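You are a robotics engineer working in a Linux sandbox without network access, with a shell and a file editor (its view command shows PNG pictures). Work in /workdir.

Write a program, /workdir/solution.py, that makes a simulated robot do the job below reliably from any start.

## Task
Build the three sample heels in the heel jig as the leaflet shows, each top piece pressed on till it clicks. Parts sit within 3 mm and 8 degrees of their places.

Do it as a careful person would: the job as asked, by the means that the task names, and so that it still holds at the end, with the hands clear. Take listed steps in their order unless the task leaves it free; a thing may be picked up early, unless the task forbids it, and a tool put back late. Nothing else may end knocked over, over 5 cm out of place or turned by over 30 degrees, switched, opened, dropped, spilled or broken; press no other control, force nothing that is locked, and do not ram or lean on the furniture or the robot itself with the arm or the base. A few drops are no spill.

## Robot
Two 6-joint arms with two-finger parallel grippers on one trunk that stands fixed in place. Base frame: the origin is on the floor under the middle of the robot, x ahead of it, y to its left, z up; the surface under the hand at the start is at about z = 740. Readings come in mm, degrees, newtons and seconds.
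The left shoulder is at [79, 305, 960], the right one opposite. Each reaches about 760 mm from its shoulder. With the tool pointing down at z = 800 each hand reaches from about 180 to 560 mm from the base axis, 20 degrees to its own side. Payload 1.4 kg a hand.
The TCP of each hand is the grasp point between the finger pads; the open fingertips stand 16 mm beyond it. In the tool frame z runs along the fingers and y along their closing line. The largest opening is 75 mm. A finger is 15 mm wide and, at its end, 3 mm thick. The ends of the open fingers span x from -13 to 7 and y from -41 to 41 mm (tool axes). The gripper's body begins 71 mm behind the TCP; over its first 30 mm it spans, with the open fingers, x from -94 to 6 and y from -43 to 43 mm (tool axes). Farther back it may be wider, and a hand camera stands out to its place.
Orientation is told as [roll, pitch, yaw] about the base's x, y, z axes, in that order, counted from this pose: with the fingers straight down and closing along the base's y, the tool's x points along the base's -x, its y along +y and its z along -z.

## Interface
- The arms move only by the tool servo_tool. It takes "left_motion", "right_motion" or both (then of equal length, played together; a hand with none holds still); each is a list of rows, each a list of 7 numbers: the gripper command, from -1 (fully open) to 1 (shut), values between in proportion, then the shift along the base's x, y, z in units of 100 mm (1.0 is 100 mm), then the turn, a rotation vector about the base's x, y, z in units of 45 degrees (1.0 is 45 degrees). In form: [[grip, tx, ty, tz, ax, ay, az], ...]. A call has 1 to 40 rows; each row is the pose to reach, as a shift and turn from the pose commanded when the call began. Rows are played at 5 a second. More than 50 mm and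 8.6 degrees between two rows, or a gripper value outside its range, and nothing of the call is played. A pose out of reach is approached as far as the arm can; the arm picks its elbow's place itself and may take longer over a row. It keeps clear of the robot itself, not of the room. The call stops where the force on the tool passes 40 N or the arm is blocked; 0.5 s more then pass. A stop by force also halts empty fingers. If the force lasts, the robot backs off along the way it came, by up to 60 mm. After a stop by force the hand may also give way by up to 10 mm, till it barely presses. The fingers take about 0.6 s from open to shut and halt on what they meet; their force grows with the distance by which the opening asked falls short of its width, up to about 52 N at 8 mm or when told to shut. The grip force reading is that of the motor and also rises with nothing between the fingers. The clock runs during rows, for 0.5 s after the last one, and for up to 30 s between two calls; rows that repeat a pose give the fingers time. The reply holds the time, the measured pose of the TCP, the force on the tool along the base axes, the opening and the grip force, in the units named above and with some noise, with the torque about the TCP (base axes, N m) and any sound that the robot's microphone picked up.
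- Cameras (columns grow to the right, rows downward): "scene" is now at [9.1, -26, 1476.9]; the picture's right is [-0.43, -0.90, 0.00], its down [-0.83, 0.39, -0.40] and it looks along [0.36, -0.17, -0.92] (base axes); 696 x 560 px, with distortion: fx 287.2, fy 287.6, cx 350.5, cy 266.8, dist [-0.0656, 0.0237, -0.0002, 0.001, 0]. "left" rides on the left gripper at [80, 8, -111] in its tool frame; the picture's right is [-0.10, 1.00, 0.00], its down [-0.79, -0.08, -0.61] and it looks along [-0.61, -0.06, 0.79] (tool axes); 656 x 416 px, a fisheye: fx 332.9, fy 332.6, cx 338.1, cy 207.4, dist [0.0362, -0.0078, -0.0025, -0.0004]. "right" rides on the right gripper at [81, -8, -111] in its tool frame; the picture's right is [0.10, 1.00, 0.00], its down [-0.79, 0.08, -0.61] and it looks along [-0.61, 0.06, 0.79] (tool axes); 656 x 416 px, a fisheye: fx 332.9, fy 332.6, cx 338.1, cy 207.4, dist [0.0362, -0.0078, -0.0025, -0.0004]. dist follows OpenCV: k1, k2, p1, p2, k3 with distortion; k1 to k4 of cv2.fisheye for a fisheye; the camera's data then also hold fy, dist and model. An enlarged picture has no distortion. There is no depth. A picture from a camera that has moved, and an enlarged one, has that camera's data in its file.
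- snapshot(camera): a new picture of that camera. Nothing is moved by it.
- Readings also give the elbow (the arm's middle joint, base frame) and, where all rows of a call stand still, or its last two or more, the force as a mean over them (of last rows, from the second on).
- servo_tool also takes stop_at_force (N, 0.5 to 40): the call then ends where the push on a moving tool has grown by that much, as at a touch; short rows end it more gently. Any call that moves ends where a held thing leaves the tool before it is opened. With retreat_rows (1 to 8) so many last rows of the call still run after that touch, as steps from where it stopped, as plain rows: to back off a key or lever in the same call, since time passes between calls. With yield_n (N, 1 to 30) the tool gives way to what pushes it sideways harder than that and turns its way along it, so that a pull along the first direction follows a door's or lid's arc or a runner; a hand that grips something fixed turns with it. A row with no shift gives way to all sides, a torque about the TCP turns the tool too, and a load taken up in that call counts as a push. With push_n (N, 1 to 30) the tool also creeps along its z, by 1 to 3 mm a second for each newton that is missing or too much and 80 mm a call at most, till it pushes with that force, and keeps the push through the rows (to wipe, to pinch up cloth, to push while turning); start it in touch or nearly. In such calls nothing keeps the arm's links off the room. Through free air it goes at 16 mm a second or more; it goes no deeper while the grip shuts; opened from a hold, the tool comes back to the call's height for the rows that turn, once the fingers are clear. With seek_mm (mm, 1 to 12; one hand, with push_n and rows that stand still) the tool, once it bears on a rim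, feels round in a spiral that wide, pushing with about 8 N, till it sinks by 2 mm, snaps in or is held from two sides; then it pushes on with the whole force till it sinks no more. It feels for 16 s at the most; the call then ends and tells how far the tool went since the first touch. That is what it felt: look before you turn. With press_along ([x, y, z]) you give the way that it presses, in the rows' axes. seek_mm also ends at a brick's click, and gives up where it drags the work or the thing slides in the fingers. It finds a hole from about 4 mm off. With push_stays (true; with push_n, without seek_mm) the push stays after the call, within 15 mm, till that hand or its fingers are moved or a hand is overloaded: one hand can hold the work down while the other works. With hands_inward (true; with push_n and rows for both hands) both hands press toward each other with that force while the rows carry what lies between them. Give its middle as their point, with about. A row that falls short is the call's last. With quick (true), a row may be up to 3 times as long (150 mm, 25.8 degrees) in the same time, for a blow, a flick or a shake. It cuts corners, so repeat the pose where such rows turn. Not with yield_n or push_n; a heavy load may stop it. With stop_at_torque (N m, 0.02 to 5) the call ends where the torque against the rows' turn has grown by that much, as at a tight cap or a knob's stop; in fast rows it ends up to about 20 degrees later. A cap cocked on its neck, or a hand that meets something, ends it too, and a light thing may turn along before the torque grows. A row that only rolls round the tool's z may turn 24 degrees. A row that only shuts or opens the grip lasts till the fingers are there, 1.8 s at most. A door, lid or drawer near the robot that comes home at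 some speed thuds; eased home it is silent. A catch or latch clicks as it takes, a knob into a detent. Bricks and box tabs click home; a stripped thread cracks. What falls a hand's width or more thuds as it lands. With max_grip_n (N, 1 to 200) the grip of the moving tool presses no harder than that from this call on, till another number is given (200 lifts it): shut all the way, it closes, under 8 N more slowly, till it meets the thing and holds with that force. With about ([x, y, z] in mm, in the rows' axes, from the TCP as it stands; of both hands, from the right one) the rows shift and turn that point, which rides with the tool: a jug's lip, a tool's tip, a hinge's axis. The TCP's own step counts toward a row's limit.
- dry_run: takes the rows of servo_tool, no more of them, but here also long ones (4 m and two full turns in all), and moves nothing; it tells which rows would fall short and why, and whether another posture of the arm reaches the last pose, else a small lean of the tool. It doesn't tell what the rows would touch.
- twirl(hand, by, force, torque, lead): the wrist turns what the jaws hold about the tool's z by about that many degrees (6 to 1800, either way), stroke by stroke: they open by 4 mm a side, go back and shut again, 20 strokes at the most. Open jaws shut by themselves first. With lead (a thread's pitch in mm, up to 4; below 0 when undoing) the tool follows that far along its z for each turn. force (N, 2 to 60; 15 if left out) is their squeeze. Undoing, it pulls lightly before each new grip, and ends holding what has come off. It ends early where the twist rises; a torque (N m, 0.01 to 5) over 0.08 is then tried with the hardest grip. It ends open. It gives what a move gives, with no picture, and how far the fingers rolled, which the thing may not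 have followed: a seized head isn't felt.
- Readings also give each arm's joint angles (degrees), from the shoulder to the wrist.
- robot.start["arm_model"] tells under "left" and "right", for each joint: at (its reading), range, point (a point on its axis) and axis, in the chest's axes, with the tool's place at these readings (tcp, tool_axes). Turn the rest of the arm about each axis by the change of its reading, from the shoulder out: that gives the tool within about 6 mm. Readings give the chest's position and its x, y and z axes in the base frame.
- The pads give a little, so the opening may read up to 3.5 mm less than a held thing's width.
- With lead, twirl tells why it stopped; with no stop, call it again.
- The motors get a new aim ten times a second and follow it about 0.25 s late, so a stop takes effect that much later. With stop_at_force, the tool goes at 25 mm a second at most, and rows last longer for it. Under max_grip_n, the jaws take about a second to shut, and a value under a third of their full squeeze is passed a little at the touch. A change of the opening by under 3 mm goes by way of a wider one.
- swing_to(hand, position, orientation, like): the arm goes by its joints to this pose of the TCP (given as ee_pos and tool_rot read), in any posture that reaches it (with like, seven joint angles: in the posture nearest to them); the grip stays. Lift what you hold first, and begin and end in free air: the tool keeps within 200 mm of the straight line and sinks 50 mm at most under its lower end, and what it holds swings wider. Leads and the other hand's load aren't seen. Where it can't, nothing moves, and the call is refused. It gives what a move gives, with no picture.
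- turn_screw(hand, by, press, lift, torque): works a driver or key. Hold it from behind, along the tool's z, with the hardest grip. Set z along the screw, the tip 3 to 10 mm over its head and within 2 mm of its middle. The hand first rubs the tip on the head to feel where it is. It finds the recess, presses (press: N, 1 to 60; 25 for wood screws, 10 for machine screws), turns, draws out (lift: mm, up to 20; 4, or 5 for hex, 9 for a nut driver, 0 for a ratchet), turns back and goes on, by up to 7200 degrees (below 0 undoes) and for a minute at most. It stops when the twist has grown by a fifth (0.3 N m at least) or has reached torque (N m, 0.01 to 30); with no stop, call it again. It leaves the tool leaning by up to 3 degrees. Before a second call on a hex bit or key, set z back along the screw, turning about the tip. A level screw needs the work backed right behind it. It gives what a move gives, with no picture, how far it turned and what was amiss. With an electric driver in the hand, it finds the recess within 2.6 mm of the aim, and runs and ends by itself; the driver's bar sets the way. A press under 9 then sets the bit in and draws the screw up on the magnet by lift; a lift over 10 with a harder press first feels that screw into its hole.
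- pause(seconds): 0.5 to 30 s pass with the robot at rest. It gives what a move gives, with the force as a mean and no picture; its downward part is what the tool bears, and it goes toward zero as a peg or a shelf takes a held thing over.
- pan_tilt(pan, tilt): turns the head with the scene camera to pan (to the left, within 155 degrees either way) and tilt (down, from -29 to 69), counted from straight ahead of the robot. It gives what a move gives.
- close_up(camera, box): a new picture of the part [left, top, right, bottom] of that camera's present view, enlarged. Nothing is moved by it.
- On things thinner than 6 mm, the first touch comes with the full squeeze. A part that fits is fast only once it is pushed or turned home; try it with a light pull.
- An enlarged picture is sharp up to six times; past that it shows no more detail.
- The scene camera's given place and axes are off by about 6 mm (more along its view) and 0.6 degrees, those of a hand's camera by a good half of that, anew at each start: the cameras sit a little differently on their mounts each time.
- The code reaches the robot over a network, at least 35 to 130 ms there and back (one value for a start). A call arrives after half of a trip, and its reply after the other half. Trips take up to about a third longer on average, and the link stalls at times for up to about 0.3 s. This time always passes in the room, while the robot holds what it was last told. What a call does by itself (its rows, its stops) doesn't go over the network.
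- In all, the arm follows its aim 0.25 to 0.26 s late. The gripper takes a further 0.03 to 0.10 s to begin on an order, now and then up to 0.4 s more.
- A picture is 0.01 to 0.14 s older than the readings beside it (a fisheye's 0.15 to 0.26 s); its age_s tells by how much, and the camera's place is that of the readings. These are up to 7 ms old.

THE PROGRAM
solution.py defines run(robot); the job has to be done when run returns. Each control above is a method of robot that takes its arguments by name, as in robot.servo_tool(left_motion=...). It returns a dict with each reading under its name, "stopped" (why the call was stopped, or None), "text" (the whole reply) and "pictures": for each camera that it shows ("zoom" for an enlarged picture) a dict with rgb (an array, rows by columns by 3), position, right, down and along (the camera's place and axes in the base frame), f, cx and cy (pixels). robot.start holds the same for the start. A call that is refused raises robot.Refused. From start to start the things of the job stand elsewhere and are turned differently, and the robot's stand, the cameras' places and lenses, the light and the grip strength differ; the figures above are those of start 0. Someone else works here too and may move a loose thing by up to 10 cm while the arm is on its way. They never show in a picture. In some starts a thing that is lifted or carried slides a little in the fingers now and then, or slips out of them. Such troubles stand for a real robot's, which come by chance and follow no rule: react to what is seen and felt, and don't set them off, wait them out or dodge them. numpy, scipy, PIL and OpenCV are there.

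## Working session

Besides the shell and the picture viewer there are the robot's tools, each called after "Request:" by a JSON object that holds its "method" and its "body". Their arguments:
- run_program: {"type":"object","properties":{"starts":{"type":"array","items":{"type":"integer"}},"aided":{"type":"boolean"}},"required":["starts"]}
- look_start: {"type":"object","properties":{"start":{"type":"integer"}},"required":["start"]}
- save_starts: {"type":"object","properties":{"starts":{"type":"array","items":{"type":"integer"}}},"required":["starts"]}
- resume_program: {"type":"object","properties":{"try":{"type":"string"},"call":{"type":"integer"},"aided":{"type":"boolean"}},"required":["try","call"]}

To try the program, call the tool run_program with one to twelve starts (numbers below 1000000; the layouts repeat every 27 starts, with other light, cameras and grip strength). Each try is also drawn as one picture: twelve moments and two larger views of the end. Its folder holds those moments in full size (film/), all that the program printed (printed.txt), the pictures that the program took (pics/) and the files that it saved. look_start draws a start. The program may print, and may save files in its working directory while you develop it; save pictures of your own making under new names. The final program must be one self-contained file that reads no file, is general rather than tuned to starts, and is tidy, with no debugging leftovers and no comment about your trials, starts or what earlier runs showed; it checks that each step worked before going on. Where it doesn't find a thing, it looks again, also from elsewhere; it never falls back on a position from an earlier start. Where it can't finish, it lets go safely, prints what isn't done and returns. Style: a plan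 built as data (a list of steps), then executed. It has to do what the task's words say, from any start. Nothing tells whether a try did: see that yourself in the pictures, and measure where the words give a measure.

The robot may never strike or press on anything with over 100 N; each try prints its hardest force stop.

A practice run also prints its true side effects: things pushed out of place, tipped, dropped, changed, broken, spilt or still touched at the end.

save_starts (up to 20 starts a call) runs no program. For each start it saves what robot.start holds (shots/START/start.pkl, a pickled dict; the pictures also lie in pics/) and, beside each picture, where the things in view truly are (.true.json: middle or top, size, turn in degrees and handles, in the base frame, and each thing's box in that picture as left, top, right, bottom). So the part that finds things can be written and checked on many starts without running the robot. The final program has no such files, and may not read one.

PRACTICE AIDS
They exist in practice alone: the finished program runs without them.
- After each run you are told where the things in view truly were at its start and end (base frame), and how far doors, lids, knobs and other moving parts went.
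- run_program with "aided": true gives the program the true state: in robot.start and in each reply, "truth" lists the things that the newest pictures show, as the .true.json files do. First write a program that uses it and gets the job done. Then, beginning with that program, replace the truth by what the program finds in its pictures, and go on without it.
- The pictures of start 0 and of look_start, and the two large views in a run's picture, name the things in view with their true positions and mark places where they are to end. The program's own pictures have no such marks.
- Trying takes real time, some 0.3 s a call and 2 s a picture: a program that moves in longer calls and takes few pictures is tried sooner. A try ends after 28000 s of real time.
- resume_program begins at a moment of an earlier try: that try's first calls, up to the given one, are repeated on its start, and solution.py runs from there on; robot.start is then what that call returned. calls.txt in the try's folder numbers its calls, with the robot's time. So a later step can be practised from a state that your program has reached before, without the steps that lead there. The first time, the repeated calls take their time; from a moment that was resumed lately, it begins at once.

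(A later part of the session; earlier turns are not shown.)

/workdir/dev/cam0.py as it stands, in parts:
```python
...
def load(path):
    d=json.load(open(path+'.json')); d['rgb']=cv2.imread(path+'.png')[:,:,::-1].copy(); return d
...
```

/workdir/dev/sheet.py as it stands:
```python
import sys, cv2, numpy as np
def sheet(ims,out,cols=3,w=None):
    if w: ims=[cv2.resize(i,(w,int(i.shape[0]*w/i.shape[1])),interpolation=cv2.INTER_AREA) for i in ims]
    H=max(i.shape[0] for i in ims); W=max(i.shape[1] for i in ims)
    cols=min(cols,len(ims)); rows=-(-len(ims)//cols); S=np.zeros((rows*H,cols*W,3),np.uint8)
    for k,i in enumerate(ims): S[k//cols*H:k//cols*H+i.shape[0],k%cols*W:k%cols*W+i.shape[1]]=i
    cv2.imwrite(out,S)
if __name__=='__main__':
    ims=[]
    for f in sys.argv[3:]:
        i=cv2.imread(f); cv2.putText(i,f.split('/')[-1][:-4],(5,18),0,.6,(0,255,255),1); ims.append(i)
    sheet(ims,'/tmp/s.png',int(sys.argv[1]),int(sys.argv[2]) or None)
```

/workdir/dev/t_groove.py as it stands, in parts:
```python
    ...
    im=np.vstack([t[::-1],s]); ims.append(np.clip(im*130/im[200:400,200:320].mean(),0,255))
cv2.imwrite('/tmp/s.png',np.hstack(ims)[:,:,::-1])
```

```bash
cd /workdir/dev && for f in $(grep -l 'left the tool' ../runs/*/notes.txt); do echo $f; grep -vE '  stack ' $f | grep -B9 -A22 'TEXT.*left the tool' | grep -vE '\] part ' | sed -E 's/ sur \[.*//; s/ +/ /g' | cut -c1-130 | head -18; done; grep -l thud ../runs/*/notes.txt
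```

```text
../runs/019_start5/notes.txt
[28] pocket MEDIUM [-0.11 -0.38 -0.31 0.32 0.23 0.05 -0.37 -0.57 -0.63 0.14] 0.96 275
[28] CHECK [ 0.04 0. -0.07 -0. -0.06 -0.01] 0.96 173
[28] == STEP seat HIGH high heel seat right -90.00 35.00 [ 647.89 -315.96] [ 430. -405.] 30.95 t 142.30
[28] move [-0.57 -1.09 -0.39] [ 0.09 -0.13 0.1 ] F [5.5 0.2 0. ]
[29] sight high heel seat [-6.35 -0.42 3.46 0.88 0.72 -0.23 0.17] 1.00 193
[29] move [-1. 1.16 0.43] [0.18 0.02 0.16] F [ 1.1 -0.5 2.5]
[30] sight high heel seat [ 0.54 0.42 0.37 0.1 0.38 -0.01 0.2 ] 0.93 194
[30] move [1.14 1.05 0.25] [ 0.14 -0.04 0.14] F [-2.8 -0.1 1.9]
[30] grip 0 58.80 57.80
[30] TEXT ['stopped in row 9 (right hand): the held thing left the tool; the commanded pose is now the measured one'] None
[30] !! TROUBLE the right arm was stopped (stopped in row 9 (right hand): the held thing left the tool; the commanded pose is now 
[30] move [ 4.5 0.4 -2.96] [-0.47 -0.26 0.8 ] F [ 2.1 -1.4 0. ]
[36] == STEP seat HIGH high heel seat right -90.00 35.00 [ 650.95 -314.36] [ 460. -375.] 30.95 t 164.20
[36] move [-2.58 3.84 -7.06] [0.21 0.44 0.19] F [-5.3 0. 1. ]
[37] sight high heel seat [-3. 2.68 2.3 0.53 0.35 -0.13 0.13] 1.00 194
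[37] move [-0.17 -0.94 0.39] [-0.31 0.14 0.11] F [0.9 0.4 1.6]
[38] sight high heel seat [-0.07 2.73 -0.44 -0.09 -0.22 0.04 -0.02] 0.94 193
[38] move [-0.59 1.11 -1.31] [0.05 0.23 0.11] F [-3. 0.2 0.7]
../runs/023_start13/notes.txt
[54] sight large lift [-0.14 0.63 4.16 0.3 -0.55 -0.03 0.1 ] 1.00 147
[54] move [-4.11 -0.47 -2.47] [-0.58 0.87 -0.01] F [-2.7 1.2 1. ]
[55] sight large lift [-1.27 2.41 -1.5 0.06 0.09 0.06 -0.21] 0.93 147
[55] move [-2.02 0.92 -0.87] [-0.06 0.3 0.02] F [ 0. 1.8 -2.8]
[56] sight large lift [-0.22 -0.04 -0.55 -0.04 0.14 0. -0.03] 0.91 147
[56] move [2.6 0.96 2.32] [ 0.35 -0.46 0.13] F [-0.5 0.4 1.6]
[56] move [-0.53 0.77 -0.4 ] [0.26 0.18 0.12] F [-1.5 -0.8 0.9]
[56] DOWN [-0.53 0.82 -0.46]
[56] grip 0 14 59.80 9.90
[56] TEXT ['stopped in row 4 (right hand): the held thing left the tool; the commanded pose is now the measured one'] None
[56] !! TROUBLE the right arm was stopped (stopped in row 4 (right hand): the held thing left the tool)
[56] move [-1.54 0.77 -3.94] [-0.36 0.22 0.24] F [ 0.4 -0.7 2.3]
[56] move [-1.11 1.72 -2.14] [ 0.32 -0.09 -0.09] F [-2.1 0.6 1.6]
[56] move [ 0.66 -0.1 7.99] [ 0.47 -0.49 -0.33] F [-7.7 0.5 13.8]
[56] PUT [ 340.83 -465.03 743.14] 5
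[56] press 0 [ 0.12 -0.01 0.72] [ 0.1 -0.07 -0.13] F [-1.5 -0.5 2.7]
[56] grip 14.00 200 14.00 0.10
[56] move [ 2.2 -1.6 3. ] [-0.64 -0.59 -0.08] F [-0.4 -0.1 -3.2]
../runs/018_start3/notes.txt
../runs/021_start0/notes.txt
```

Request:
{"method": "run_program", "body": {"starts": [15,16,18,19,7,27]}}

```text
start 15: the program ran to its end; ended at 903 s after 461 calls; force stops 0; side effects: sh bin was pushed out of place; picture: runs/027_start15/film.png
truly, at the start (base frame, mm): low heel seat middle [246.0, 82.0, 758.0], turned -134.0 degrees; large lift middle [276.0, 274.0, 744.0], turned -58.0 degrees; middling lift middle [414.0, 454.0, 744.0], turned 86.0 degrees; medium heel seat middle [573.0, -259.0, 762.0], turned -3.0 degrees; large lift middle [284.0, -141.0, 744.0], turned -98.0 degrees; middling lift middle [332.0, 371.0, 744.0], turned 64.0 degrees; small lift middle [392.0, 545.0, 744.0], turned -130.0 degrees; high heel seat middle [333.0, -323.0, 766.0], turned 1.0 degrees; large lift middle [403.0, 286.0, 744.0], turned -17.0 degrees; middling lift middle [431.0, -314.0, 744.0], turned 101.0 degrees; small lift middle [233.0, -58.0, 744.0], turned 159.0 degrees; tiny lift middle [593.0, 388.0, 744.0], turned 140.0 degrees; top piece middle [207.0, -334.0, 744.0], turned 151.0 degrees; top piece middle [468.0, -206.0, 744.0], turned 146.0 degrees; top piece middle [517.0, 236.0, 744.0], turned 123.0 degrees
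truly, at the end (base frame, mm): low heel seat middle [423.0, 145.0, 766.0], turned -90.0 degrees; large lift middle [423.0, 60.0, 767.0], turned -90.0 degrees; middling lift middle [421.0, 60.0, 775.0], turned -91.0 degrees; medium heel seat middle [423.0, 60.0, 770.0], turned -90.0 degrees; large lift middle [421.0, -24.0, 767.0], turned -90.0 degrees; middling lift middle [422.0, 145.0, 775.0], turned -90.0 degrees; small lift middle [420.0, 60.0, 783.0], turned -91.0 degrees; high heel seat middle [423.0, -25.0, 774.0], turned -90.0 degrees; large lift middle [423.0, 145.0, 767.0], turned -90.0 degrees; middling lift middle [421.0, -24.0, 775.0], turned -90.0 degrees; small lift middle [420.0, -24.0, 783.0], turned -90.0 degrees; tiny lift middle [419.0, -24.0, 791.0], turned -90.0 degrees; top piece middle [421.0, 145.0, 784.0], turned -91.0 degrees; top piece middle [420.0, 60.0, 792.0], turned -90.0 degrees; top piece middle [418.0, -25.0, 800.0], turned -90.0 degrees; leaflet middle [507.0, -604.0, 873.0], turned 12.0 degrees
Trouble: the medium heel seat is held too low.
Trouble: the grey top piece is not where it was.
The three heels are built.

start 16: the program ran to its end; ended at 1334 s after 775 calls; force stops 0; side effects: none; picture: runs/027_start16/film.png
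truly, at the start (base frame, mm): low heel seat middle [292.0, 106.0, 758.0], turned 19.0 degrees; large lift middle [574.0, 137.0, 744.0], turned -8.0 degrees; middling lift middle [519.0, 286.0, 744.0], turned -86.0 degrees; medium heel seat middle [599.0, -157.0, 762.0], turned -101.0 degrees; large lift middle [421.0, -401.0, 744.0], turned 16.0 degrees; middling lift middle [383.0, 142.0, 744.0], turned 60.0 degrees; small lift middle [346.0, 364.0, 744.0], turned 152.0 degrees; high heel seat middle [581.0, -18.0, 766.0], turned -26.0 degrees; large lift middle [337.0, -154.0, 744.0], turned 62.0 degrees; middling lift middle [440.0, -503.0, 744.0], turned -159.0 degrees; small lift middle [323.0, -484.0, 744.0], turned 139.0 degrees; tiny lift middle [659.0, 151.0, 744.0], turned -112.0 degrees; top piece middle [316.0, -351.0, 744.0], turned -10.0 degrees; top piece middle [556.0, -302.0, 744.0], turned -139.0 degrees; top piece middle [310.0, 18.0, 744.0], turned -179.0 degrees
truly, at the end (base frame, mm): low heel seat middle [426.0, -556.0, 758.0], turned -177.0 degrees; large lift middle [473.0, -175.0, 767.0], turned -90.0 degrees; middling lift middle [525.0, -40.0, 751.0], turned -106.0 degrees; medium heel seat middle [474.0, -90.0, 770.0], turned -91.0 degrees; large lift middle [473.0, -90.0, 767.0], turned -92.0 degrees; middling lift middle [472.0, -175.0, 775.0], turned -90.0 degrees; small lift middle [471.0, -175.0, 783.0], turned -90.0 degrees; high heel seat middle [474.0, -175.0, 774.0], turned -91.0 degrees; large lift middle [473.0, -90.0, 775.0], turned -90.0 degrees; middling lift middle [472.0, -89.0, 783.0], turned -89.0 degrees; small lift middle [472.0, -89.0, 791.0], turned -89.0 degrees; tiny lift middle [471.0, -174.0, 791.0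], turned -90.0 degrees; top piece middle [485.0, -485.0, 744.0], turned -135.0 degrees; top piece middle [556.0, -302.0, 744.0], turned -139.0 degrees; top piece middle [310.0, 18.0, 744.0], turned -179.0 degrees
Trouble: the middling lift does not lie in its place.
Trouble: the MEDIUM pocket was not seen.
Trouble: the middling lift is held too low.
Trouble: the middling lift does not lie in its place.
Trouble: the MEDIUM pocket was not seen.
Trouble: the small lift does not lie in its place.
Trouble: the small lift does not lie in its place.
Trouble: the LOW pocket was not seen.
Trouble: the LOW pocket was not seen.
Trouble: the LOW pocket was not seen.
Trouble: the LOW pocket was not seen.
Trouble: the LOW pocket was not seen.
Not done: the black top piece of the LOW heel.
Not done: the grey top piece of the MEDIUM heel.
Not done: the orange top piece of the HIGH heel.

start 18: the program ran to its end; ended at 913 s after 468 calls; force stops 0; side effects: none; picture: runs/027_start18/film.png
truly, at the start (base frame, mm): low heel seat middle [348.0, 307.0, 758.0], turned -74.0 degrees; large lift middle [640.0, 331.0, 744.0], turned -106.0 degrees; middling lift middle [651.0, 111.0, 744.0], turned 177.0 degrees; medium heel seat middle [291.0, -143.0, 762.0], turned -179.0 degrees; large lift middle [645.0, 5.0, 744.0], turned 1.0 degrees; middling lift middle [506.0, 408.0, 744.0], turned 26.0 degrees; small lift middle [380.0, 71.0, 744.0], turned 80.0 degrees; high heel seat middle [617.0, -309.0, 766.0], turned 2.0 degrees; large lift middle [388.0, -71.0, 744.0], turned -102.0 degrees; middling lift middle [494.0, -298.0, 744.0], turned 120.0 degrees; small lift middle [361.0, -209.0, 744.0], turned -10.0 degrees; tiny lift middle [395.0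, 400.0, 744.0], turned -31.0 degrees; top piece middle [501.0, -425.0, 744.0], turned 82.0 degrees; top piece middle [639.0, -74.0, 744.0], turned 179.0 degrees; top piece middle [306.0, 200.0, 744.0], turned -56.0 degrees
truly, at the end (base frame, mm): low heel seat middle [523.0, 95.0, 766.0], turned -90.0 degrees; large lift middle [523.0, -75.0, 767.0], turned -90.0 degrees; middling lift middle [522.0, 95.0, 775.0], turned -90.0 degrees; medium heel seat middle [523.0, 10.0, 770.0], turned -90.0 degrees; large lift middle [522.0, 9.0, 767.0], turned -90.0 degrees; middling lift middle [522.0, 9.0, 775.0], turned -90.0 degrees; small lift middle [521.0, -75.0, 783.0], turned -90.0 degrees; high heel seat middle [524.0, -74.0, 774.0], turned -90.0 degrees; large lift middle [523.0, 95.0, 767.0], turned -90.0 degrees; middling lift middle [522.0, -74.0, 775.0], turned -89.0 degrees; small lift middle [521.0, 9.0, 783.0], turned -90.0 degrees; tiny lift middle [520.0, -75.0, 791.0], turned -90.0 degrees; top piece middle [521.0, 95.0, 784.0], turned -90.0 degrees; top piece middle [520.0, 10.0, 792.0], turned -90.0 degrees; top piece middle [519.0, -74.0, 800.0], turned -90.0 degrees
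Trouble: the low heel seat is not where it was.
The three heels are built.

start 19: the program ran to its end; ended at 896 s after 445 calls; force stops 0; side effects: none; picture: runs/027_start19/film.png
truly, at the start (base frame, mm): low heel seat middle [347.0, 302.0, 758.0], turned -179.0 degrees; large lift middle [234.0, 506.0, 744.0], turned 57.0 degrees; middling lift middle [234.0, 291.0, 744.0], turned 32.0 degrees; medium heel seat middle [448.0, -298.0, 762.0], turned 127.0 degrees; large lift middle [253.0, -295.0, 744.0], turned -21.0 degrees; middling lift middle [365.0, 422.0, 744.0], turned -23.0 degrees; small lift middle [309.0, 92.0, 744.0], turned -44.0 degrees; high heel seat middle [581.0, -277.0, 766.0], turned 159.0 degrees; large lift middle [537.0, 6.0, 744.0], turned -67.0 degrees; middling lift middle [226.0, -106.0, 744.0], turned 70.0 degrees; small lift middle [366.0, -178.0, 744.0], turned 31.0 degrees; tiny lift middle [485.0, 326.0, 744.0], turned 161.0 degrees; top piece middle [561.0, -128.0, 744.0], turned 27.0 degrees; top piece middle [304.0, 15.0, 744.0], turned -75.0 degrees; top piece middle [555.0, 191.0, 744.0], turned -11.0 degrees; leaflet middle [726.0, 17.0, 873.0], turned -91.0 degrees
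truly, at the end (base frame, mm): low heel seat middle [424.0, 145.0, 766.0], turned -90.0 degrees; large lift middle [423.0, 60.0, 767.0], turned -90.0 degrees; middling lift middle [422.0, 61.0, 775.0], turned -91.0 degrees; medium heel seat middle [424.0, 61.0, 770.0], turned -90.0 degrees; large lift middle [423.0, -25.0, 767.0], turned -89.0 degrees; middling lift middle [422.0, 146.0, 775.0], turned -90.0 degrees; small lift middle [421.0, 60.0, 783.0], turned -90.0 degrees; high heel seat middle [423.0, -25.0, 774.0], turned -89.0 degrees; large lift middle [423.0, 145.0, 767.0], turned -89.0 degrees; middling lift middle [421.0, -25.0, 775.0], turned -89.0 degrees; small lift middle [421.0, -25.0, 783.0], turned -89.0 degrees; tiny lift middle [420.0, -26.0, 791.0], turned -89.0 degrees; top piece middle [421.0, 145.0, 784.0], turned -90.0 degrees; top piece middle [420.0, 61.0, 792.0], turned -90.0 degrees; top piece middle [419.0, -25.0, 800.0], turned -89.0 degrees
Trouble: the left arm fell short of a pose.
The three heels are built.

start 7: the program ran to its end; ended at 909 s after 463 calls; force stops 0; side effects: none; picture: runs/027_start7/film.png
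truly, at the start (base frame, mm): low heel seat middle [247.0, -77.0, 758.0], turned -135.0 degrees; large lift middle [557.0, 150.0, 744.0], turned -162.0 degrees; middling lift middle [456.0, 188.0, 744.0], turned 22.0 degrees; medium heel seat middle [332.0, -196.0, 762.0], turned 165.0 degrees; large lift middle [591.0, -153.0, 744.0], turned -144.0 degrees; middling lift middle [357.0, -55.0, 744.0], turned 175.0 degrees; small lift middle [586.0, 15.0, 744.0], turned -71.0 degrees; high heel seat middle [429.0, -423.0, 766.0], turned 19.0 degrees; large lift middle [267.0, 197.0, 744.0], turned 97.0 degrees; middling lift middle [518.0, -482.0, 744.0], turned 4.0 degrees; small lift middle [296.0, -555.0, 744.0], turned 129.0 degrees; tiny lift middle [466.0, 322.0, 744.0], turned 93.0 degrees; top piece middle [285.0, -408.0, 744.0], turned -152.0 degrees; top piece middle [604.0, -322.0, 744.0], turned -72.0 degrees; top piece middle [360.0, 62.0, 744.0], turned 102.0 degrees
truly, at the end (base frame, mm): low heel seat middle [474.0, -5.0, 766.0], turned -90.0 degrees; large lift middle [473.0, -91.0, 767.0], turned -90.0 degrees; middling lift middle [472.0, -90.0, 775.0], turned -91.0 degrees; medium heel seat middle [473.0, -90.0, 770.0], turned -90.0 degrees; large lift middle [473.0, -4.0, 767.0], turned -90.0 degrees; middling lift middle [472.0, -5.0, 775.0], turned -90.0 degrees; small lift middle [471.0, -91.0, 783.0], turned -90.0 degrees; high heel seat middle [473.0, -175.0, 774.0], turned -90.0 degrees; large lift middle [473.0, -175.0, 767.0], turned -90.0 degrees; middling lift middle [472.0, -175.0, 775.0], turned -90.0 degrees; small lift middle [471.0, -175.0, 783.0], turned -90.0 degrees; tiny lift middle [470.0, -175.0, 791.0], turned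 -90.0 degrees; top piece middle [471.0, -5.0, 784.0], turned -90.0 degrees; top piece middle [470.0, -90.0, 792.0], turned -90.0 degrees; top piece middle [469.0, -175.0, 800.0], turned -90.0 degrees
Trouble: the large lift is not where it was.
The three heels are built.

start 27: the program ran to its end; ended at 881 s after 482 calls; force stops 0; side effects: none; picture: runs/027_start27/film.png
truly, at the start (base frame, mm): low heel seat middle [531.0, 195.0, 758.0], turned 51.0 degrees; large lift middle [631.0, 140.0, 744.0], turned 71.0 degrees; middling lift middle [439.0, 197.0, 744.0], turned -88.0 degrees; medium heel seat middle [541.0, -383.0, 762.0], turned -55.0 degrees; large lift middle [369.0, -203.0, 744.0], turned 147.0 degrees; middling lift middle [304.0, 116.0, 744.0], turned -118.0 degrees; small lift middle [383.0, 0.0, 744.0], turned -119.0 degrees; high heel seat middle [639.0, -245.0, 766.0], turned 31.0 degrees; large lift middle [390.0, -95.0, 744.0], turned -26.0 degrees; middling lift middle [418.0, -529.0, 744.0], turned 153.0 degrees; small lift middle [352.0, -365.0, 744.0], turned 44.0 degrees; tiny lift middle [615.0, -110.0, 744.0], turned -4.0 degrees; top piece middle [703.0, -410.0, 744.0], turned -44.0 degrees; top piece middle [686.0, -76.0, 744.0], turned -23.0 degrees; top piece middle [547.0, 85.0, 744.0], turned 113.0 degrees
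truly, at the end (base frame, mm): low heel seat middle [522.0, -5.0, 766.0], turned -90.0 degrees; large lift middle [521.0, -176.0, 767.0], turned -89.0 degrees; middling lift middle [521.0, -4.0, 775.0], turned -91.0 degrees; medium heel seat middle [523.0, -90.0, 770.0], turned -90.0 degrees; large lift middle [522.0, -90.0, 767.0], turned -89.0 degrees; middling lift middle [521.0, -176.0, 775.0], turned -89.0 degrees; small lift middle [521.0, -90.0, 783.0], turned -91.0 degrees; high heel seat middle [523.0, -175.0, 774.0], turned -90.0 degrees; large lift middle [522.0, -4.0, 767.0], turned -89.0 degrees; middling lift middle [522.0, -90.0, 775.0], turned -91.0 degrees; small lift middle [520.0, -176.0, 783.0], turned -89.0 degrees; tiny lift middle [519.0, -175.0, 791.0], turned -89.0 degrees; top piece middle [520.0, -5.0, 784.0], turned -90.0 degrees; top piece middle [520.0, -90.0, 792.0], turned -90.0 degrees; top piece middle [518.0, -175.0, 800.0], turned -90.0 degrees
The three heels are built.
```

View /workdir/runs/027_start15/film.png

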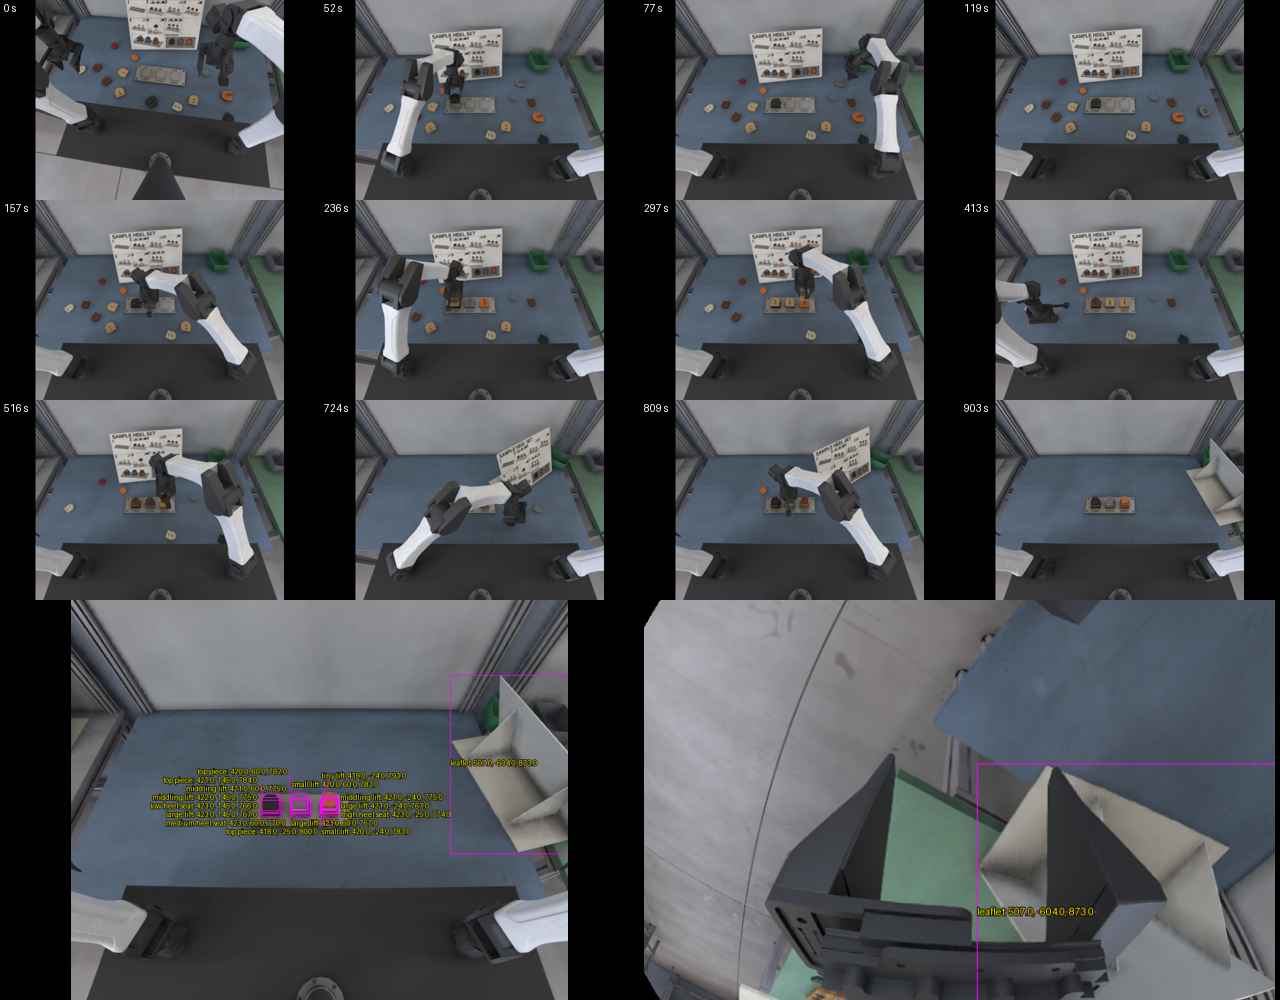

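```bash
cd /workdir/dev; grep -E '== STEP|!!|LIMIT|PUT' ../runs/027_start15/notes.txt | sed -E 's/ +/ /g' | cut -c1-130; echo; grep -E '== STEP|!!|LIMIT|CHECK|TEXT' ../runs/027_start16/notes.txt | sed -E 's/ +/ /g' | cut -c1-130 | head -48
```

```text
[9] == STEP seat LOW low heel seat left 0.00 12.00 [246.3 89.57] False 18.01 t 6.00
[15] == STEP seat MEDIUM medium heel seat right 0.00 30.00 [ 578.65 -263.45] False 14.88 t 11.20
[15] LIMIT 3.75 short 1 [ -3.82 66.91 19.75 93.51 30. -90.32] 27 28
[18] !! TROUBLE the medium heel seat is held too low
[19] PUT [ 371.24 -495.53 740.65] 10 1.31
[25] == STEP seat MEDIUM medium heel seat right 0.00 18.00 [ 370.99 -492.34] False 1.22 t 116.80
[32] == STEP seat HIGH high heel seat right 0.00 10.00 [ 337.62 -328.15] False 3.50 t 162.20
[38] == STEP thread LOW large lift left 0.00 10.00 [406.36 285.28] False 0.00 t 68.20
[47] == STEP thread MEDIUM large lift left 0.00 0.00 [276.18 275.65] False 16.48 t 238.90
[54] == STEP thread HIGH large lift right 0.00 0.00 [ 283.05 -138.4 ] False 19.98 t 204.20
[62] == STEP thread LOW middling lift left 180.00 10.00 [340.77 373.59] [310. 375.] 25.12 t 277.00
[65] PUT [308.29 375.13 739.05] 5 1.60
[65] == STEP thread LOW middling lift left 0.00 10.00 [308.29 375.13] False 0.16 t 351.80
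[73] == STEP thread MEDIUM middling lift left 180.00 10.00 [423.12 458.35] [310. 375.] 25.12 t 392.60
[76] PUT [309.3 375.53 739.44] 5 1.78
[76] == STEP thread MEDIUM middling lift left 0.00 10.00 [309.3 375.53] False 0.09 t 420.90
[84] == STEP thread HIGH middling lift right 180.00 10.00 [ 440.21 -312.13] [ 340. -345.] 25.17 t 325.50
[87] PUT [ 336.69 -345.18 738.7 ] 5 1.01
[87] == STEP thread HIGH middling lift right 0.00 10.00 [ 336.69 -345.18] False 0.20 t 492.40
[96] == STEP thread MEDIUM small lift left 0.00 10.00 [394.64 552.88] False 0.00 t 468.00
[103] == STEP thread HIGH small lift left 0.00 48.00 [237.64 -51.97] False 20.48 t 572.60
[113] == STEP thread HIGH tiny lift left 180.00 30.00 [600.96 394.64] [ 310. -195.] 28.14 t 612.30
[116] PUT [ 311.34 -195.54 741.76] 5 1.37
[116] == STEP thread HIGH tiny lift right 0.00 10.00 [ 311.34 -195.54] False 0.00 t 541.20
[123] == STEP cap LOW black top piece right 90.00 25.00 [ 212.85 -329.33] [ 310. -165.] 55.15 t 684.50
[126] PUT [ 310.82 -166.59 740.51] 5 1.26
[126] == STEP cap LOW black top piece left 0.00 25.00 [ 310.82 -166.59] False 2.46 t 648.80
[131] == STEP cap MEDIUM grey top piece right 180.00 10.00 [ 473.48 -202.29] [ 310. -165.] 27.35 t 717.00
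[132] !! TROUBLE the grey top piece is not where it was
[138] == STEP cap MEDIUM grey top piece right 0.00 18.00 [ 390.76 -336.27] False 29.20 t 765.10
[146] == STEP cap HIGH orange top piece left 180.00 25.00 [523.14 240.31] [ 310. -165.] 27.41 t 755.10
[149] PUT [ 309.95 -163.75 743.65] 5 1.46
[149] == STEP cap HIGH orange top piece right 0.00 10.00 [ 309.95 -163.75] False 0.07 t 821.40

[9] == STEP fetch None high heel seat right 0.00 35.00 [582.56 -26.99] [ 550. -435.] 34.94 t 10.70
[12] == STEP fetch None medium heel seat right 0.00 30.00 [ 598.39 -160.03] [ 550. -555.] 30.25 t 61.20
[15] == STEP seat LOW low heel seat right 0.00 18.00 [296.2 95.91] False 1.20 t 97.00
[22] CHECK [-0.24 -0. 0.1 0.12 -0.37 -0.15] 0.88 160
[22] == STEP seat MEDIUM medium heel seat right 0.00 25.00 [ 552.25 -557.26] False 2.25 t 136.70
[28] CHECK [ 0.36 0.01 -0.1 -0.02 0.39 -0.1 ] 0.91 167
[28] == STEP seat HIGH high heel seat right 0.00 18.00 [ 550.9 -436.82] False 1.20 t 167.90
[35] CHECK [ 0.2 0.01 -0.16 -0. -0.08 -0.02] 0.97 180
[35] == STEP thread LOW large lift right 180.00 10.00 [ 344.58 -161.37] [ 310. -105.] 26.57 t 199.40
[38] == STEP thread LOW large lift left 0.00 18.00 [ 309.89 -105.49] False 1.57 t 5.90
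[45] CHECK [-0. 0.01 -0. 0.21 0.05 0.05] 0.85 125
[45] == STEP thread MEDIUM large lift right 180.00 10.00 [ 427.92 -412.1 ] [ 310. -195.] 25.26 t 237.00
[48] == STEP thread MEDIUM large lift right 0.00 10.00 [ 309.26 -193.67] False 0.12 t 298.30
[56] CHECK [ 0. 0.01 0.03 0.26 0.23 -0.01] 0.85 126
[56] == STEP thread HIGH large lift left -90.00 18.00 [576.61 129.1 ] [ 310. -105.] 27.63 t 276.10
[59] == STEP thread HIGH large lift right 0.00 10.00 [ 310.38 -106.24] False 0.00 t 345.10
[67] CHECK [ 0.13 0.01 -0.22 0.02 -0.08 0.04] 0.94 121
[67] == STEP thread LOW middling lift left 0.00 18.00 [515.86 281.51] False 1.20 t 377.00
[76] CHECK [-5.18 0.5 1.2 -0.08 2.09 -0.18] 0.79 126
[76] !! TROUBLE the middling lift does not lie in its place
[82] == STEP thread LOW middling lift right 0.00 18.00 [ 444.97 -506.08] False 6.18 t 416.00
[91] CHECK [ 0.15 -0.01 -0.16 -0.19 -0.13 0.07] 0.83 123
[91] == STEP thread MEDIUM middling lift right 0.00 25.00 [463.89 -9.45] False 10.58 t 493.70
[97] !! TROUBLE the MEDIUM pocket was not seen
[104] == STEP thread MEDIUM middling lift right 0.00 10.00 [ 448.86 -575.96] False 0.00 t 536.20
[107] !! TROUBLE the middling lift is held too low
[114] == STEP thread MEDIUM middling lift right 0.00 18.00 [ 316.06 -159.94] False 1.20 t 582.10
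[125] CHECK [-1.9 0.35 2.47 -0.97 1.7 -0.34] 0.88 121
[125] !! TROUBLE the middling lift does not lie in its place
[131] == STEP thread MEDIUM middling lift right 0.00 35.00 [469.51 -93.53] False 14.70 t 640.50
[140] !! TROUBLE the MEDIUM pocket was not seen
[146] == STEP thread HIGH middling lift left 180.00 10.00 [388.16 135.76] [ 310. -105.] 25.00 t 453.00
[150] == STEP thread HIGH middling lift right 0.00 10.00 [ 311.89 -104.47] False 0.00 t 688.70
[160] CHECK [ 0.03 0. -0.05 0.15 -0. 0.02] 0.96 121
[160] == STEP thread MEDIUM small lift right 0.00 10.00 [ 330.69 -490.05] False 3.67 t 770.00
[171] CHECK [ 2.1 0.61 6.12 0.26 -0.67 0.24] 0.96 109
[171] !! TROUBLE the small lift does not lie in its place
[177] == STEP thread MEDIUM small lift right 0.00 18.00 [471.02 -93.66] False 7.10 t 819.00
[187] CHECK [-2.45 -0.48 3.62 -0.52 0.65 -0.36] 0.92 104
[187] !! TROUBLE the small lift does not lie in its place
[193] == STEP thread MEDIUM small lift right 0.00 25.00 [469.04 -93.89] False 11.75 t 865.30
[202] CHECK [-2.16 -0.16 2.07 -0.08 1.49 -0.02] 0.85 100
[202] == STEP thread HIGH small lift left 180.00 10.00 [347.37 362.46] [ 310. -105.] 25.00 t 732.60
[205] == STEP thread HIGH small lift right 0.00 10.00 [ 312.15 -105.06] False 0.00 t 914.50
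[212] CHECK [ 0.04 0.02 -0.06 0.33 -0.03 0.02] 0.92 119
[212] == STEP thread HIGH tiny lift left 0.00 35.00 [659.14 148.74] [ 310. -105.] 30.53 t 950.20
[216] == STEP thread HIGH tiny lift right 0.00 10.00 [ 314.3 -111.73] False 0.00 t 987.20
[223] CHECK [ 0.05 0.01 -0.07 -0.02 -0.12 0. ] 0.94 112
```

```bash
cd /workdir/dev && ls ../runs/027_start15/film ../runs/027_start15 | head -40; python3 - <<'E'
import json,glob
for s in range(20):
    for c in ('scene','left','right'):
        for t in json.load(open(f'../shots/{s}/pics/000_{c}.true.json'))['things']:
            if not any(k in t['name'] for k in ('lift','seat','top piece')): print(s,c,{k:v for k,v in t.items() if k!='box'})
E
```

```text
../runs/027_start15:
bench.pkl
calls.txt
dump.pkl
film
film.png
fit001.jpg
fit002.jpg
fit003.jpg
fit004.jpg
fit005.jpg
fit006.jpg
fit007.jpg
fit008.jpg
fit009.jpg
fit010.jpg
fit011.jpg
fit012.jpg
fit013.jpg
fit014.jpg
fit015.jpg
fit016.jpg
fit017.jpg
fit018.jpg
fit019.jpg
fit020.jpg
fit021.jpg
fit022.jpg
fit023.jpg
fit024.jpg
fit025.jpg
fit026.jpg
fit027.jpg
fit028.jpg
fit029.jpg
fit030.jpg
fit031.jpg
fit032.jpg
fit033.jpg
fit034.jpg
19 scene {'name': 'leaflet', 'centre': [726.0, 17.0, 873.0], 'size': [420.0, 193.0, 265.0], 'yaw': -91.0, 'tilt': 0, 'foot_top_z': [740.0, 1005.0]}
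19 left {'name': 'leaflet', 'centre': [726.0, 17.0, 873.0], 'size': [420.0, 193.0, 265.0], 'yaw': -91.0, 'tilt': 0, 'foot_top_z': [740.0, 1005.0]}
19 right {'name': 'leaflet', 'centre': [726.0, 17.0, 873.0], 'size': [420.0, 193.0, 265.0], 'yaw': -91.0, 'tilt': 0, 'foot_top_z': [740.0, 1005.0]}
```

```bash
cd /workdir/dev && ls ../runs/027_start15/film | tr '\n' ' '; ls ../runs/027_start15/pics | grep scene.png | tr '\n' ' '; python3 - <<'E'
import glob,cv2,numpy as np,os
ims=[]
for d in sorted(glob.glob('../runs/02[4567]_start*')):
    a=cv2.imread(sorted(glob.glob(d+'/pics/*_scene.png'))[1 if os.path.exists(d+'/pics/000_scene.png') else 0])
    fs=sorted(glob.glob(d+'/film/*')); b=cv2.imread([f for f in fs if 'end' not in f][-1])
    b=cv2.resize(b,a.shape[1::-1])
    df=cv2.absdiff(cv2.GaussianBlur(a,(0,0),1.5),cv2.GaussianBlur(b,(0,0),1.5)).max(2)
    im=a//2; im[df>22]=(0,0,255); im=cv2.resize(im[30:330,100:600],(300,180)); cv2.putText(im,d[8:],(3,14),0,.5,(0,255,255),1); ims.append(im)
while len(ims)%5: ims.append(0*ims[0])
cv2.imwrite('/tmp/s.png',np.vstack([np.hstack(ims[i:i+5]) for i in range(0,len(ims),5)]))
E
```

```text
00_0s.png 01_52s.png 02_77s.png 03_119s.png 04_157s.png 05_236s.png 06_297s.png 07_413s.png 08_516s.png 09_724s.png 10_809s.png 11_903s.png 000_scene.png 013_scene.png 071_scene.png 438_scene.png 
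```

View /tmp/s.png

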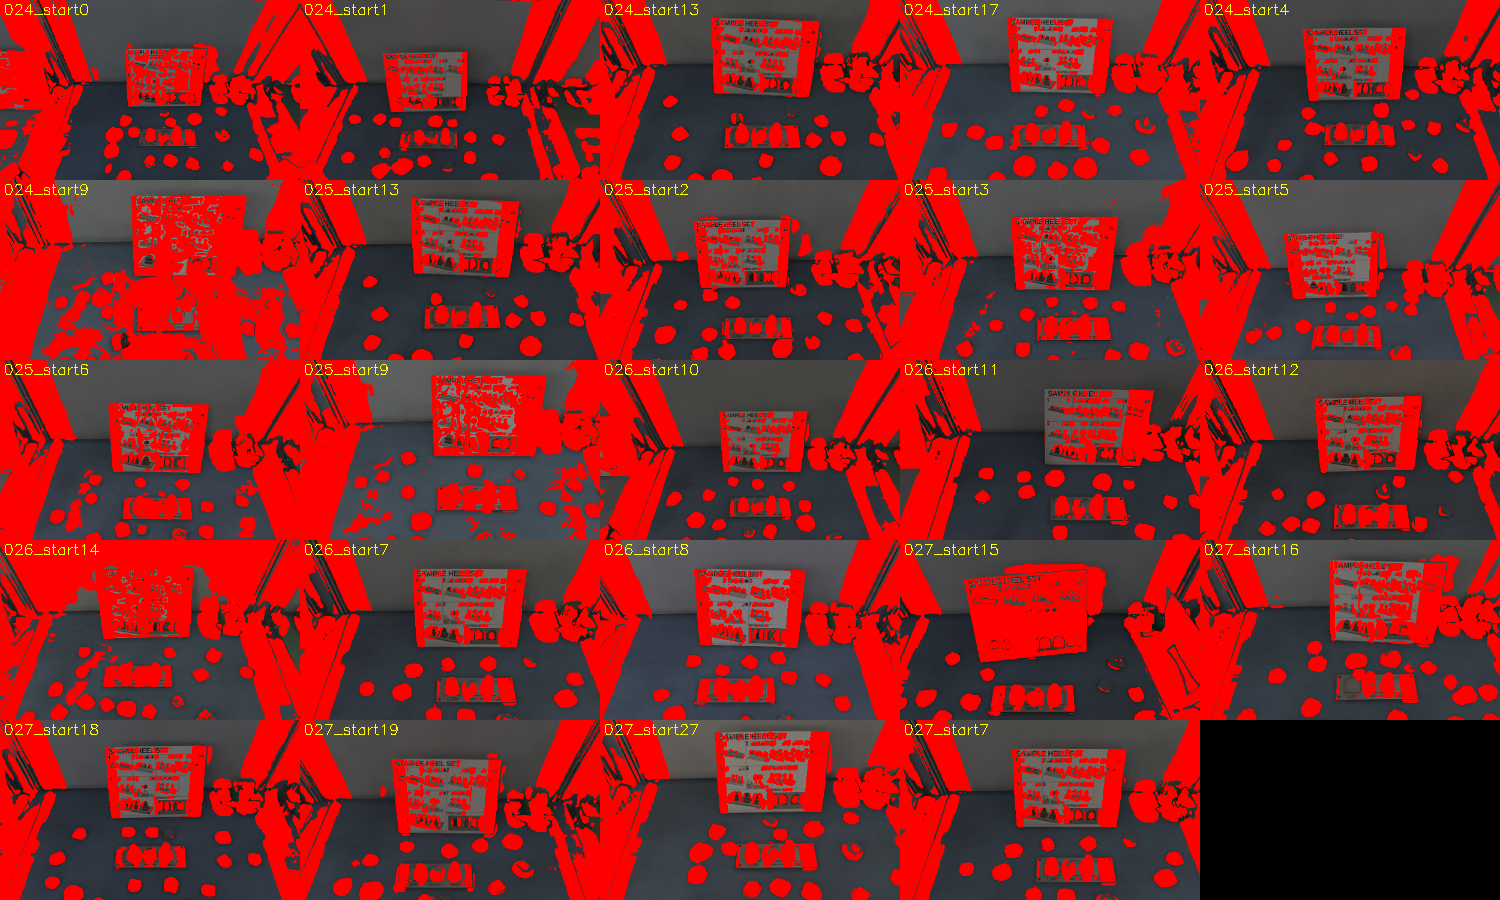

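```bash
cd /workdir/dev && cat > t_leaf.py <<'E'
import glob,cv2,numpy as np,os,sys
ims=[]
for d in sorted(sum((glob.glob('../runs/%s_start*'%p) for p in sys.argv[1:]),[])):
    fs=sorted(glob.glob(d+'/film/*')); 
    b=cv2.imread(fs[-1]); A=[cv2.imread(f) for f in fs[1:4]]
    df=np.min([cv2.absdiff(cv2.GaussianBlur(a,(0,0),1),cv2.GaussianBlur(b,(0,0),1)).max(2) for a in A],0)
    im=b//2+20; im[df>22]=(0,0,255); h,w=df.shape; im=cv2.resize(im[h//16:h*9//16,w//7:w*13//14],(300,156)); cv2.putText(im,d[8:],(3,14),0,.5,(0,255,255),1); ims.append(im)
while len(ims)%5: ims.append(0*ims[0])
cv2.imwrite('/tmp/s.png',np.vstack([np.hstack(ims[i:i+5]) for i in range(0,len(ims),5)]))
E
python3 t_leaf.py 024 025 026 027
```

```text
(no output)
```

View /tmp/s.png

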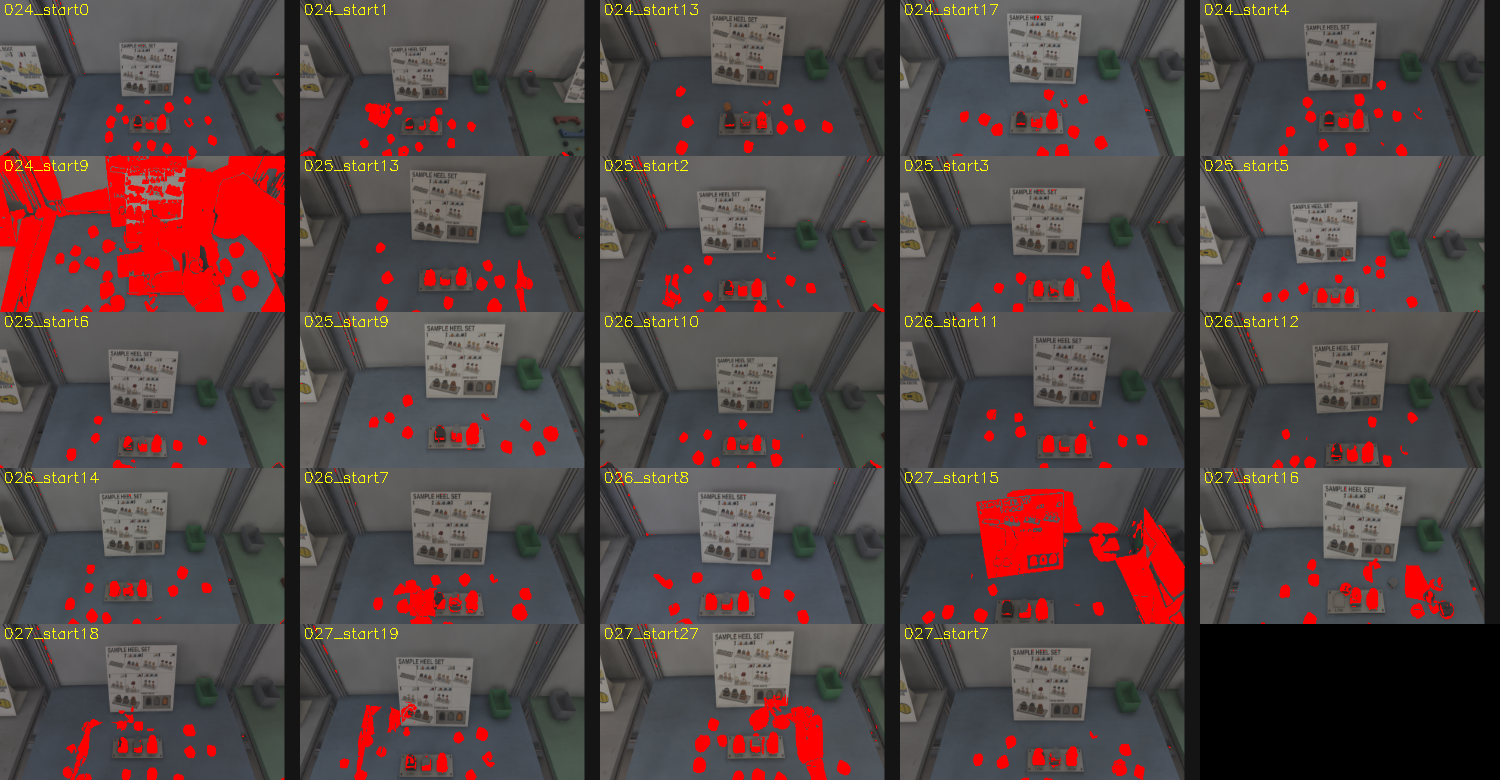

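```bash
cd /workdir/dev && R=../runs/027_start16; python3 sheet.py 3 520 $R/fit071.jpg $R/fit072.jpg $R/fit073.jpg $R/fit074.jpg $R/fit075.jpg $R/fit076.jpg; grep -E '^\[(6[7-9]|7[0-6])\]' $R/notes.txt | grep -v ' move ' | sed -E 's/ +/ /g' | cut -c1-140 | uniq
```

```text
[67] pocket HIGH [-0.19 -0.18 -0.5 0.24 0.29 0.05 -0.11 0.13 -0.52 -0.53] 0.94 328
[67] stack [ 2.33 -85.52 1.49 -0.53] [ 2.54 -85.86 15.54 0.19]
[67] CHECK [ 0.13 0.01 -0.22 0.02 -0.08 0.04] 0.94 121
[67] == STEP thread LOW middling lift left 0.00 18.00 [515.86 281.51] False 1.20 t 377.00
[68] sight middling lift [-1.92 -7.44 1.36 -0.43 -0.13 -0.03 -0.06] 1.00 131
[69] sight middling lift [ 0.08 -2.24 0.28 -0.04 0.09 -0.04 0.17] 1.00 131
[69] DOWN [ 0.16 -1.07 0.33]
[69] grip 0 14 47.70 15.70
[69] grip 0 200 47.40 56.40
[70] load 0 0 0 [ 0.53 0. 0.51 0.03 0.02 -0.19] 0.97 109 gap 47.40
[70] pocket LOW [ 1.39 1.02 1.01 -0.06 -0.13 0.17 0.17 -0.08 -0.55 -0.45] 0.94 261
[70] stack [ 2.12 84.45 1.77 -0.45] [ 2.28 84.15 15.82 0.37]
[70] TIPS 0.89 [ 3.54 -0.02 2.77]
[71] load 0 0 0 [-0.01 0. 0.02 -0.01 -0.01 0.01] 0.98 109 gap 47.40
[71] pocket LOW [-1.75 -1.39 -0.88 -0.1 0.11 -0.27 0.04 0.18 -0.55 -0.37] 0.83 198
[71] stack [ 2.38 84.45 1.64 -0.37] [ 2.47 84.21 15.69 0.32]
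[71] OFF [-2.03 1.24 -2.21] [ 0. 0.2 -0.18]
[72] load 0 0 0 [-0.01 -0.02 -0.03 -0.01 0.02 -0.02] 0.97 109 gap 47.40
[72] pocket LOW [ 0.56 -0.05 -1.45 0.36 -0.98 -0.47 0.12 -0.45 -0.2 -0.08] 0.82 169
[72] stack [ 1.75 84.8 1.72 -0.08] [ 1.68 84.45 15.77 0.24]
[72] IN 0 [ 3.21 -0.8 -3.1 ] [-0.57 -1.22 -1.11] wish [0. 0.]
[73] load 0 0 0 [-0.02 0.01 0.03 -0.01 0.07 0.01] 0.97 109 gap 47.40
[73] pocket LOW [ 0.09 0.11 0.75 0.17 0. 0.21 -0.01 -0.45 -0.15 0. ] 0.84 172
[73] stack [ 1.75 84.85 1.59 0. ] [ 1.69 84.37 15.64 0.2 ]
[73] HOME [ 4.49 -1.88 11.15] [-0.47 -1.25 -1.06]
[74] load 0 0 0 [-0.01 0.01 0.04 0.01 0.07 0. ] 0.97 109 gap 47.40
[74] pocket LOW [-0.38 -0.05 0.96 0.24 0.55 0.62 -0.02 -0.24 -0.71 0.21] 0.85 190
[74] stack [ 1.96 84.29 1.58 0.21] [ 1.86 84.65 15.63 0.47]
[74] HOME [ 4.95 -1.65 11.76] [ 0.03 -1.01 -0.7 ]
[75] load 0 0 0 [-0.04 -0.01 0.05 -0.01 0.25 -0.03] 0.97 109 gap 47.40
[75] pocket LOW [ 0.17 0.12 0.63 0.01 0.09 0.11 -0.03 -0.21 -0.6 0.25] 0.86 196
[75] stack [ 1.99 84.4 1.57 0.25] [ 1.91 84.57 15.62 0.51]
[75] HOME [ 8.32 -4.21 12.11] [-0.28 -1.22 -0.85]
[75] press 0 [ 2.48 -0.94 3.09] [-0.09 -0.31 0.02] F [ 1.7 -2.8 0.4]
[75] grip 61.40 200 61.30 0.20
[76] pocket LOW [-0.79 0.02 -2.52 -0.79 0.6 -0.44 -0.02 -0.44 -0.54 -0.27] 0.66 329
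[76] stack [ 1.76 84.46 1.58 -0.27] [ 2.52 84.49 15.63 0.64] [ 1.51 84.15 23.63 0.83]
[76] CHECK [-5.18 0.5 1.2 -0.08 2.09 -0.18] 0.79 126
[76] !! TROUBLE the middling lift does not lie in its place
```

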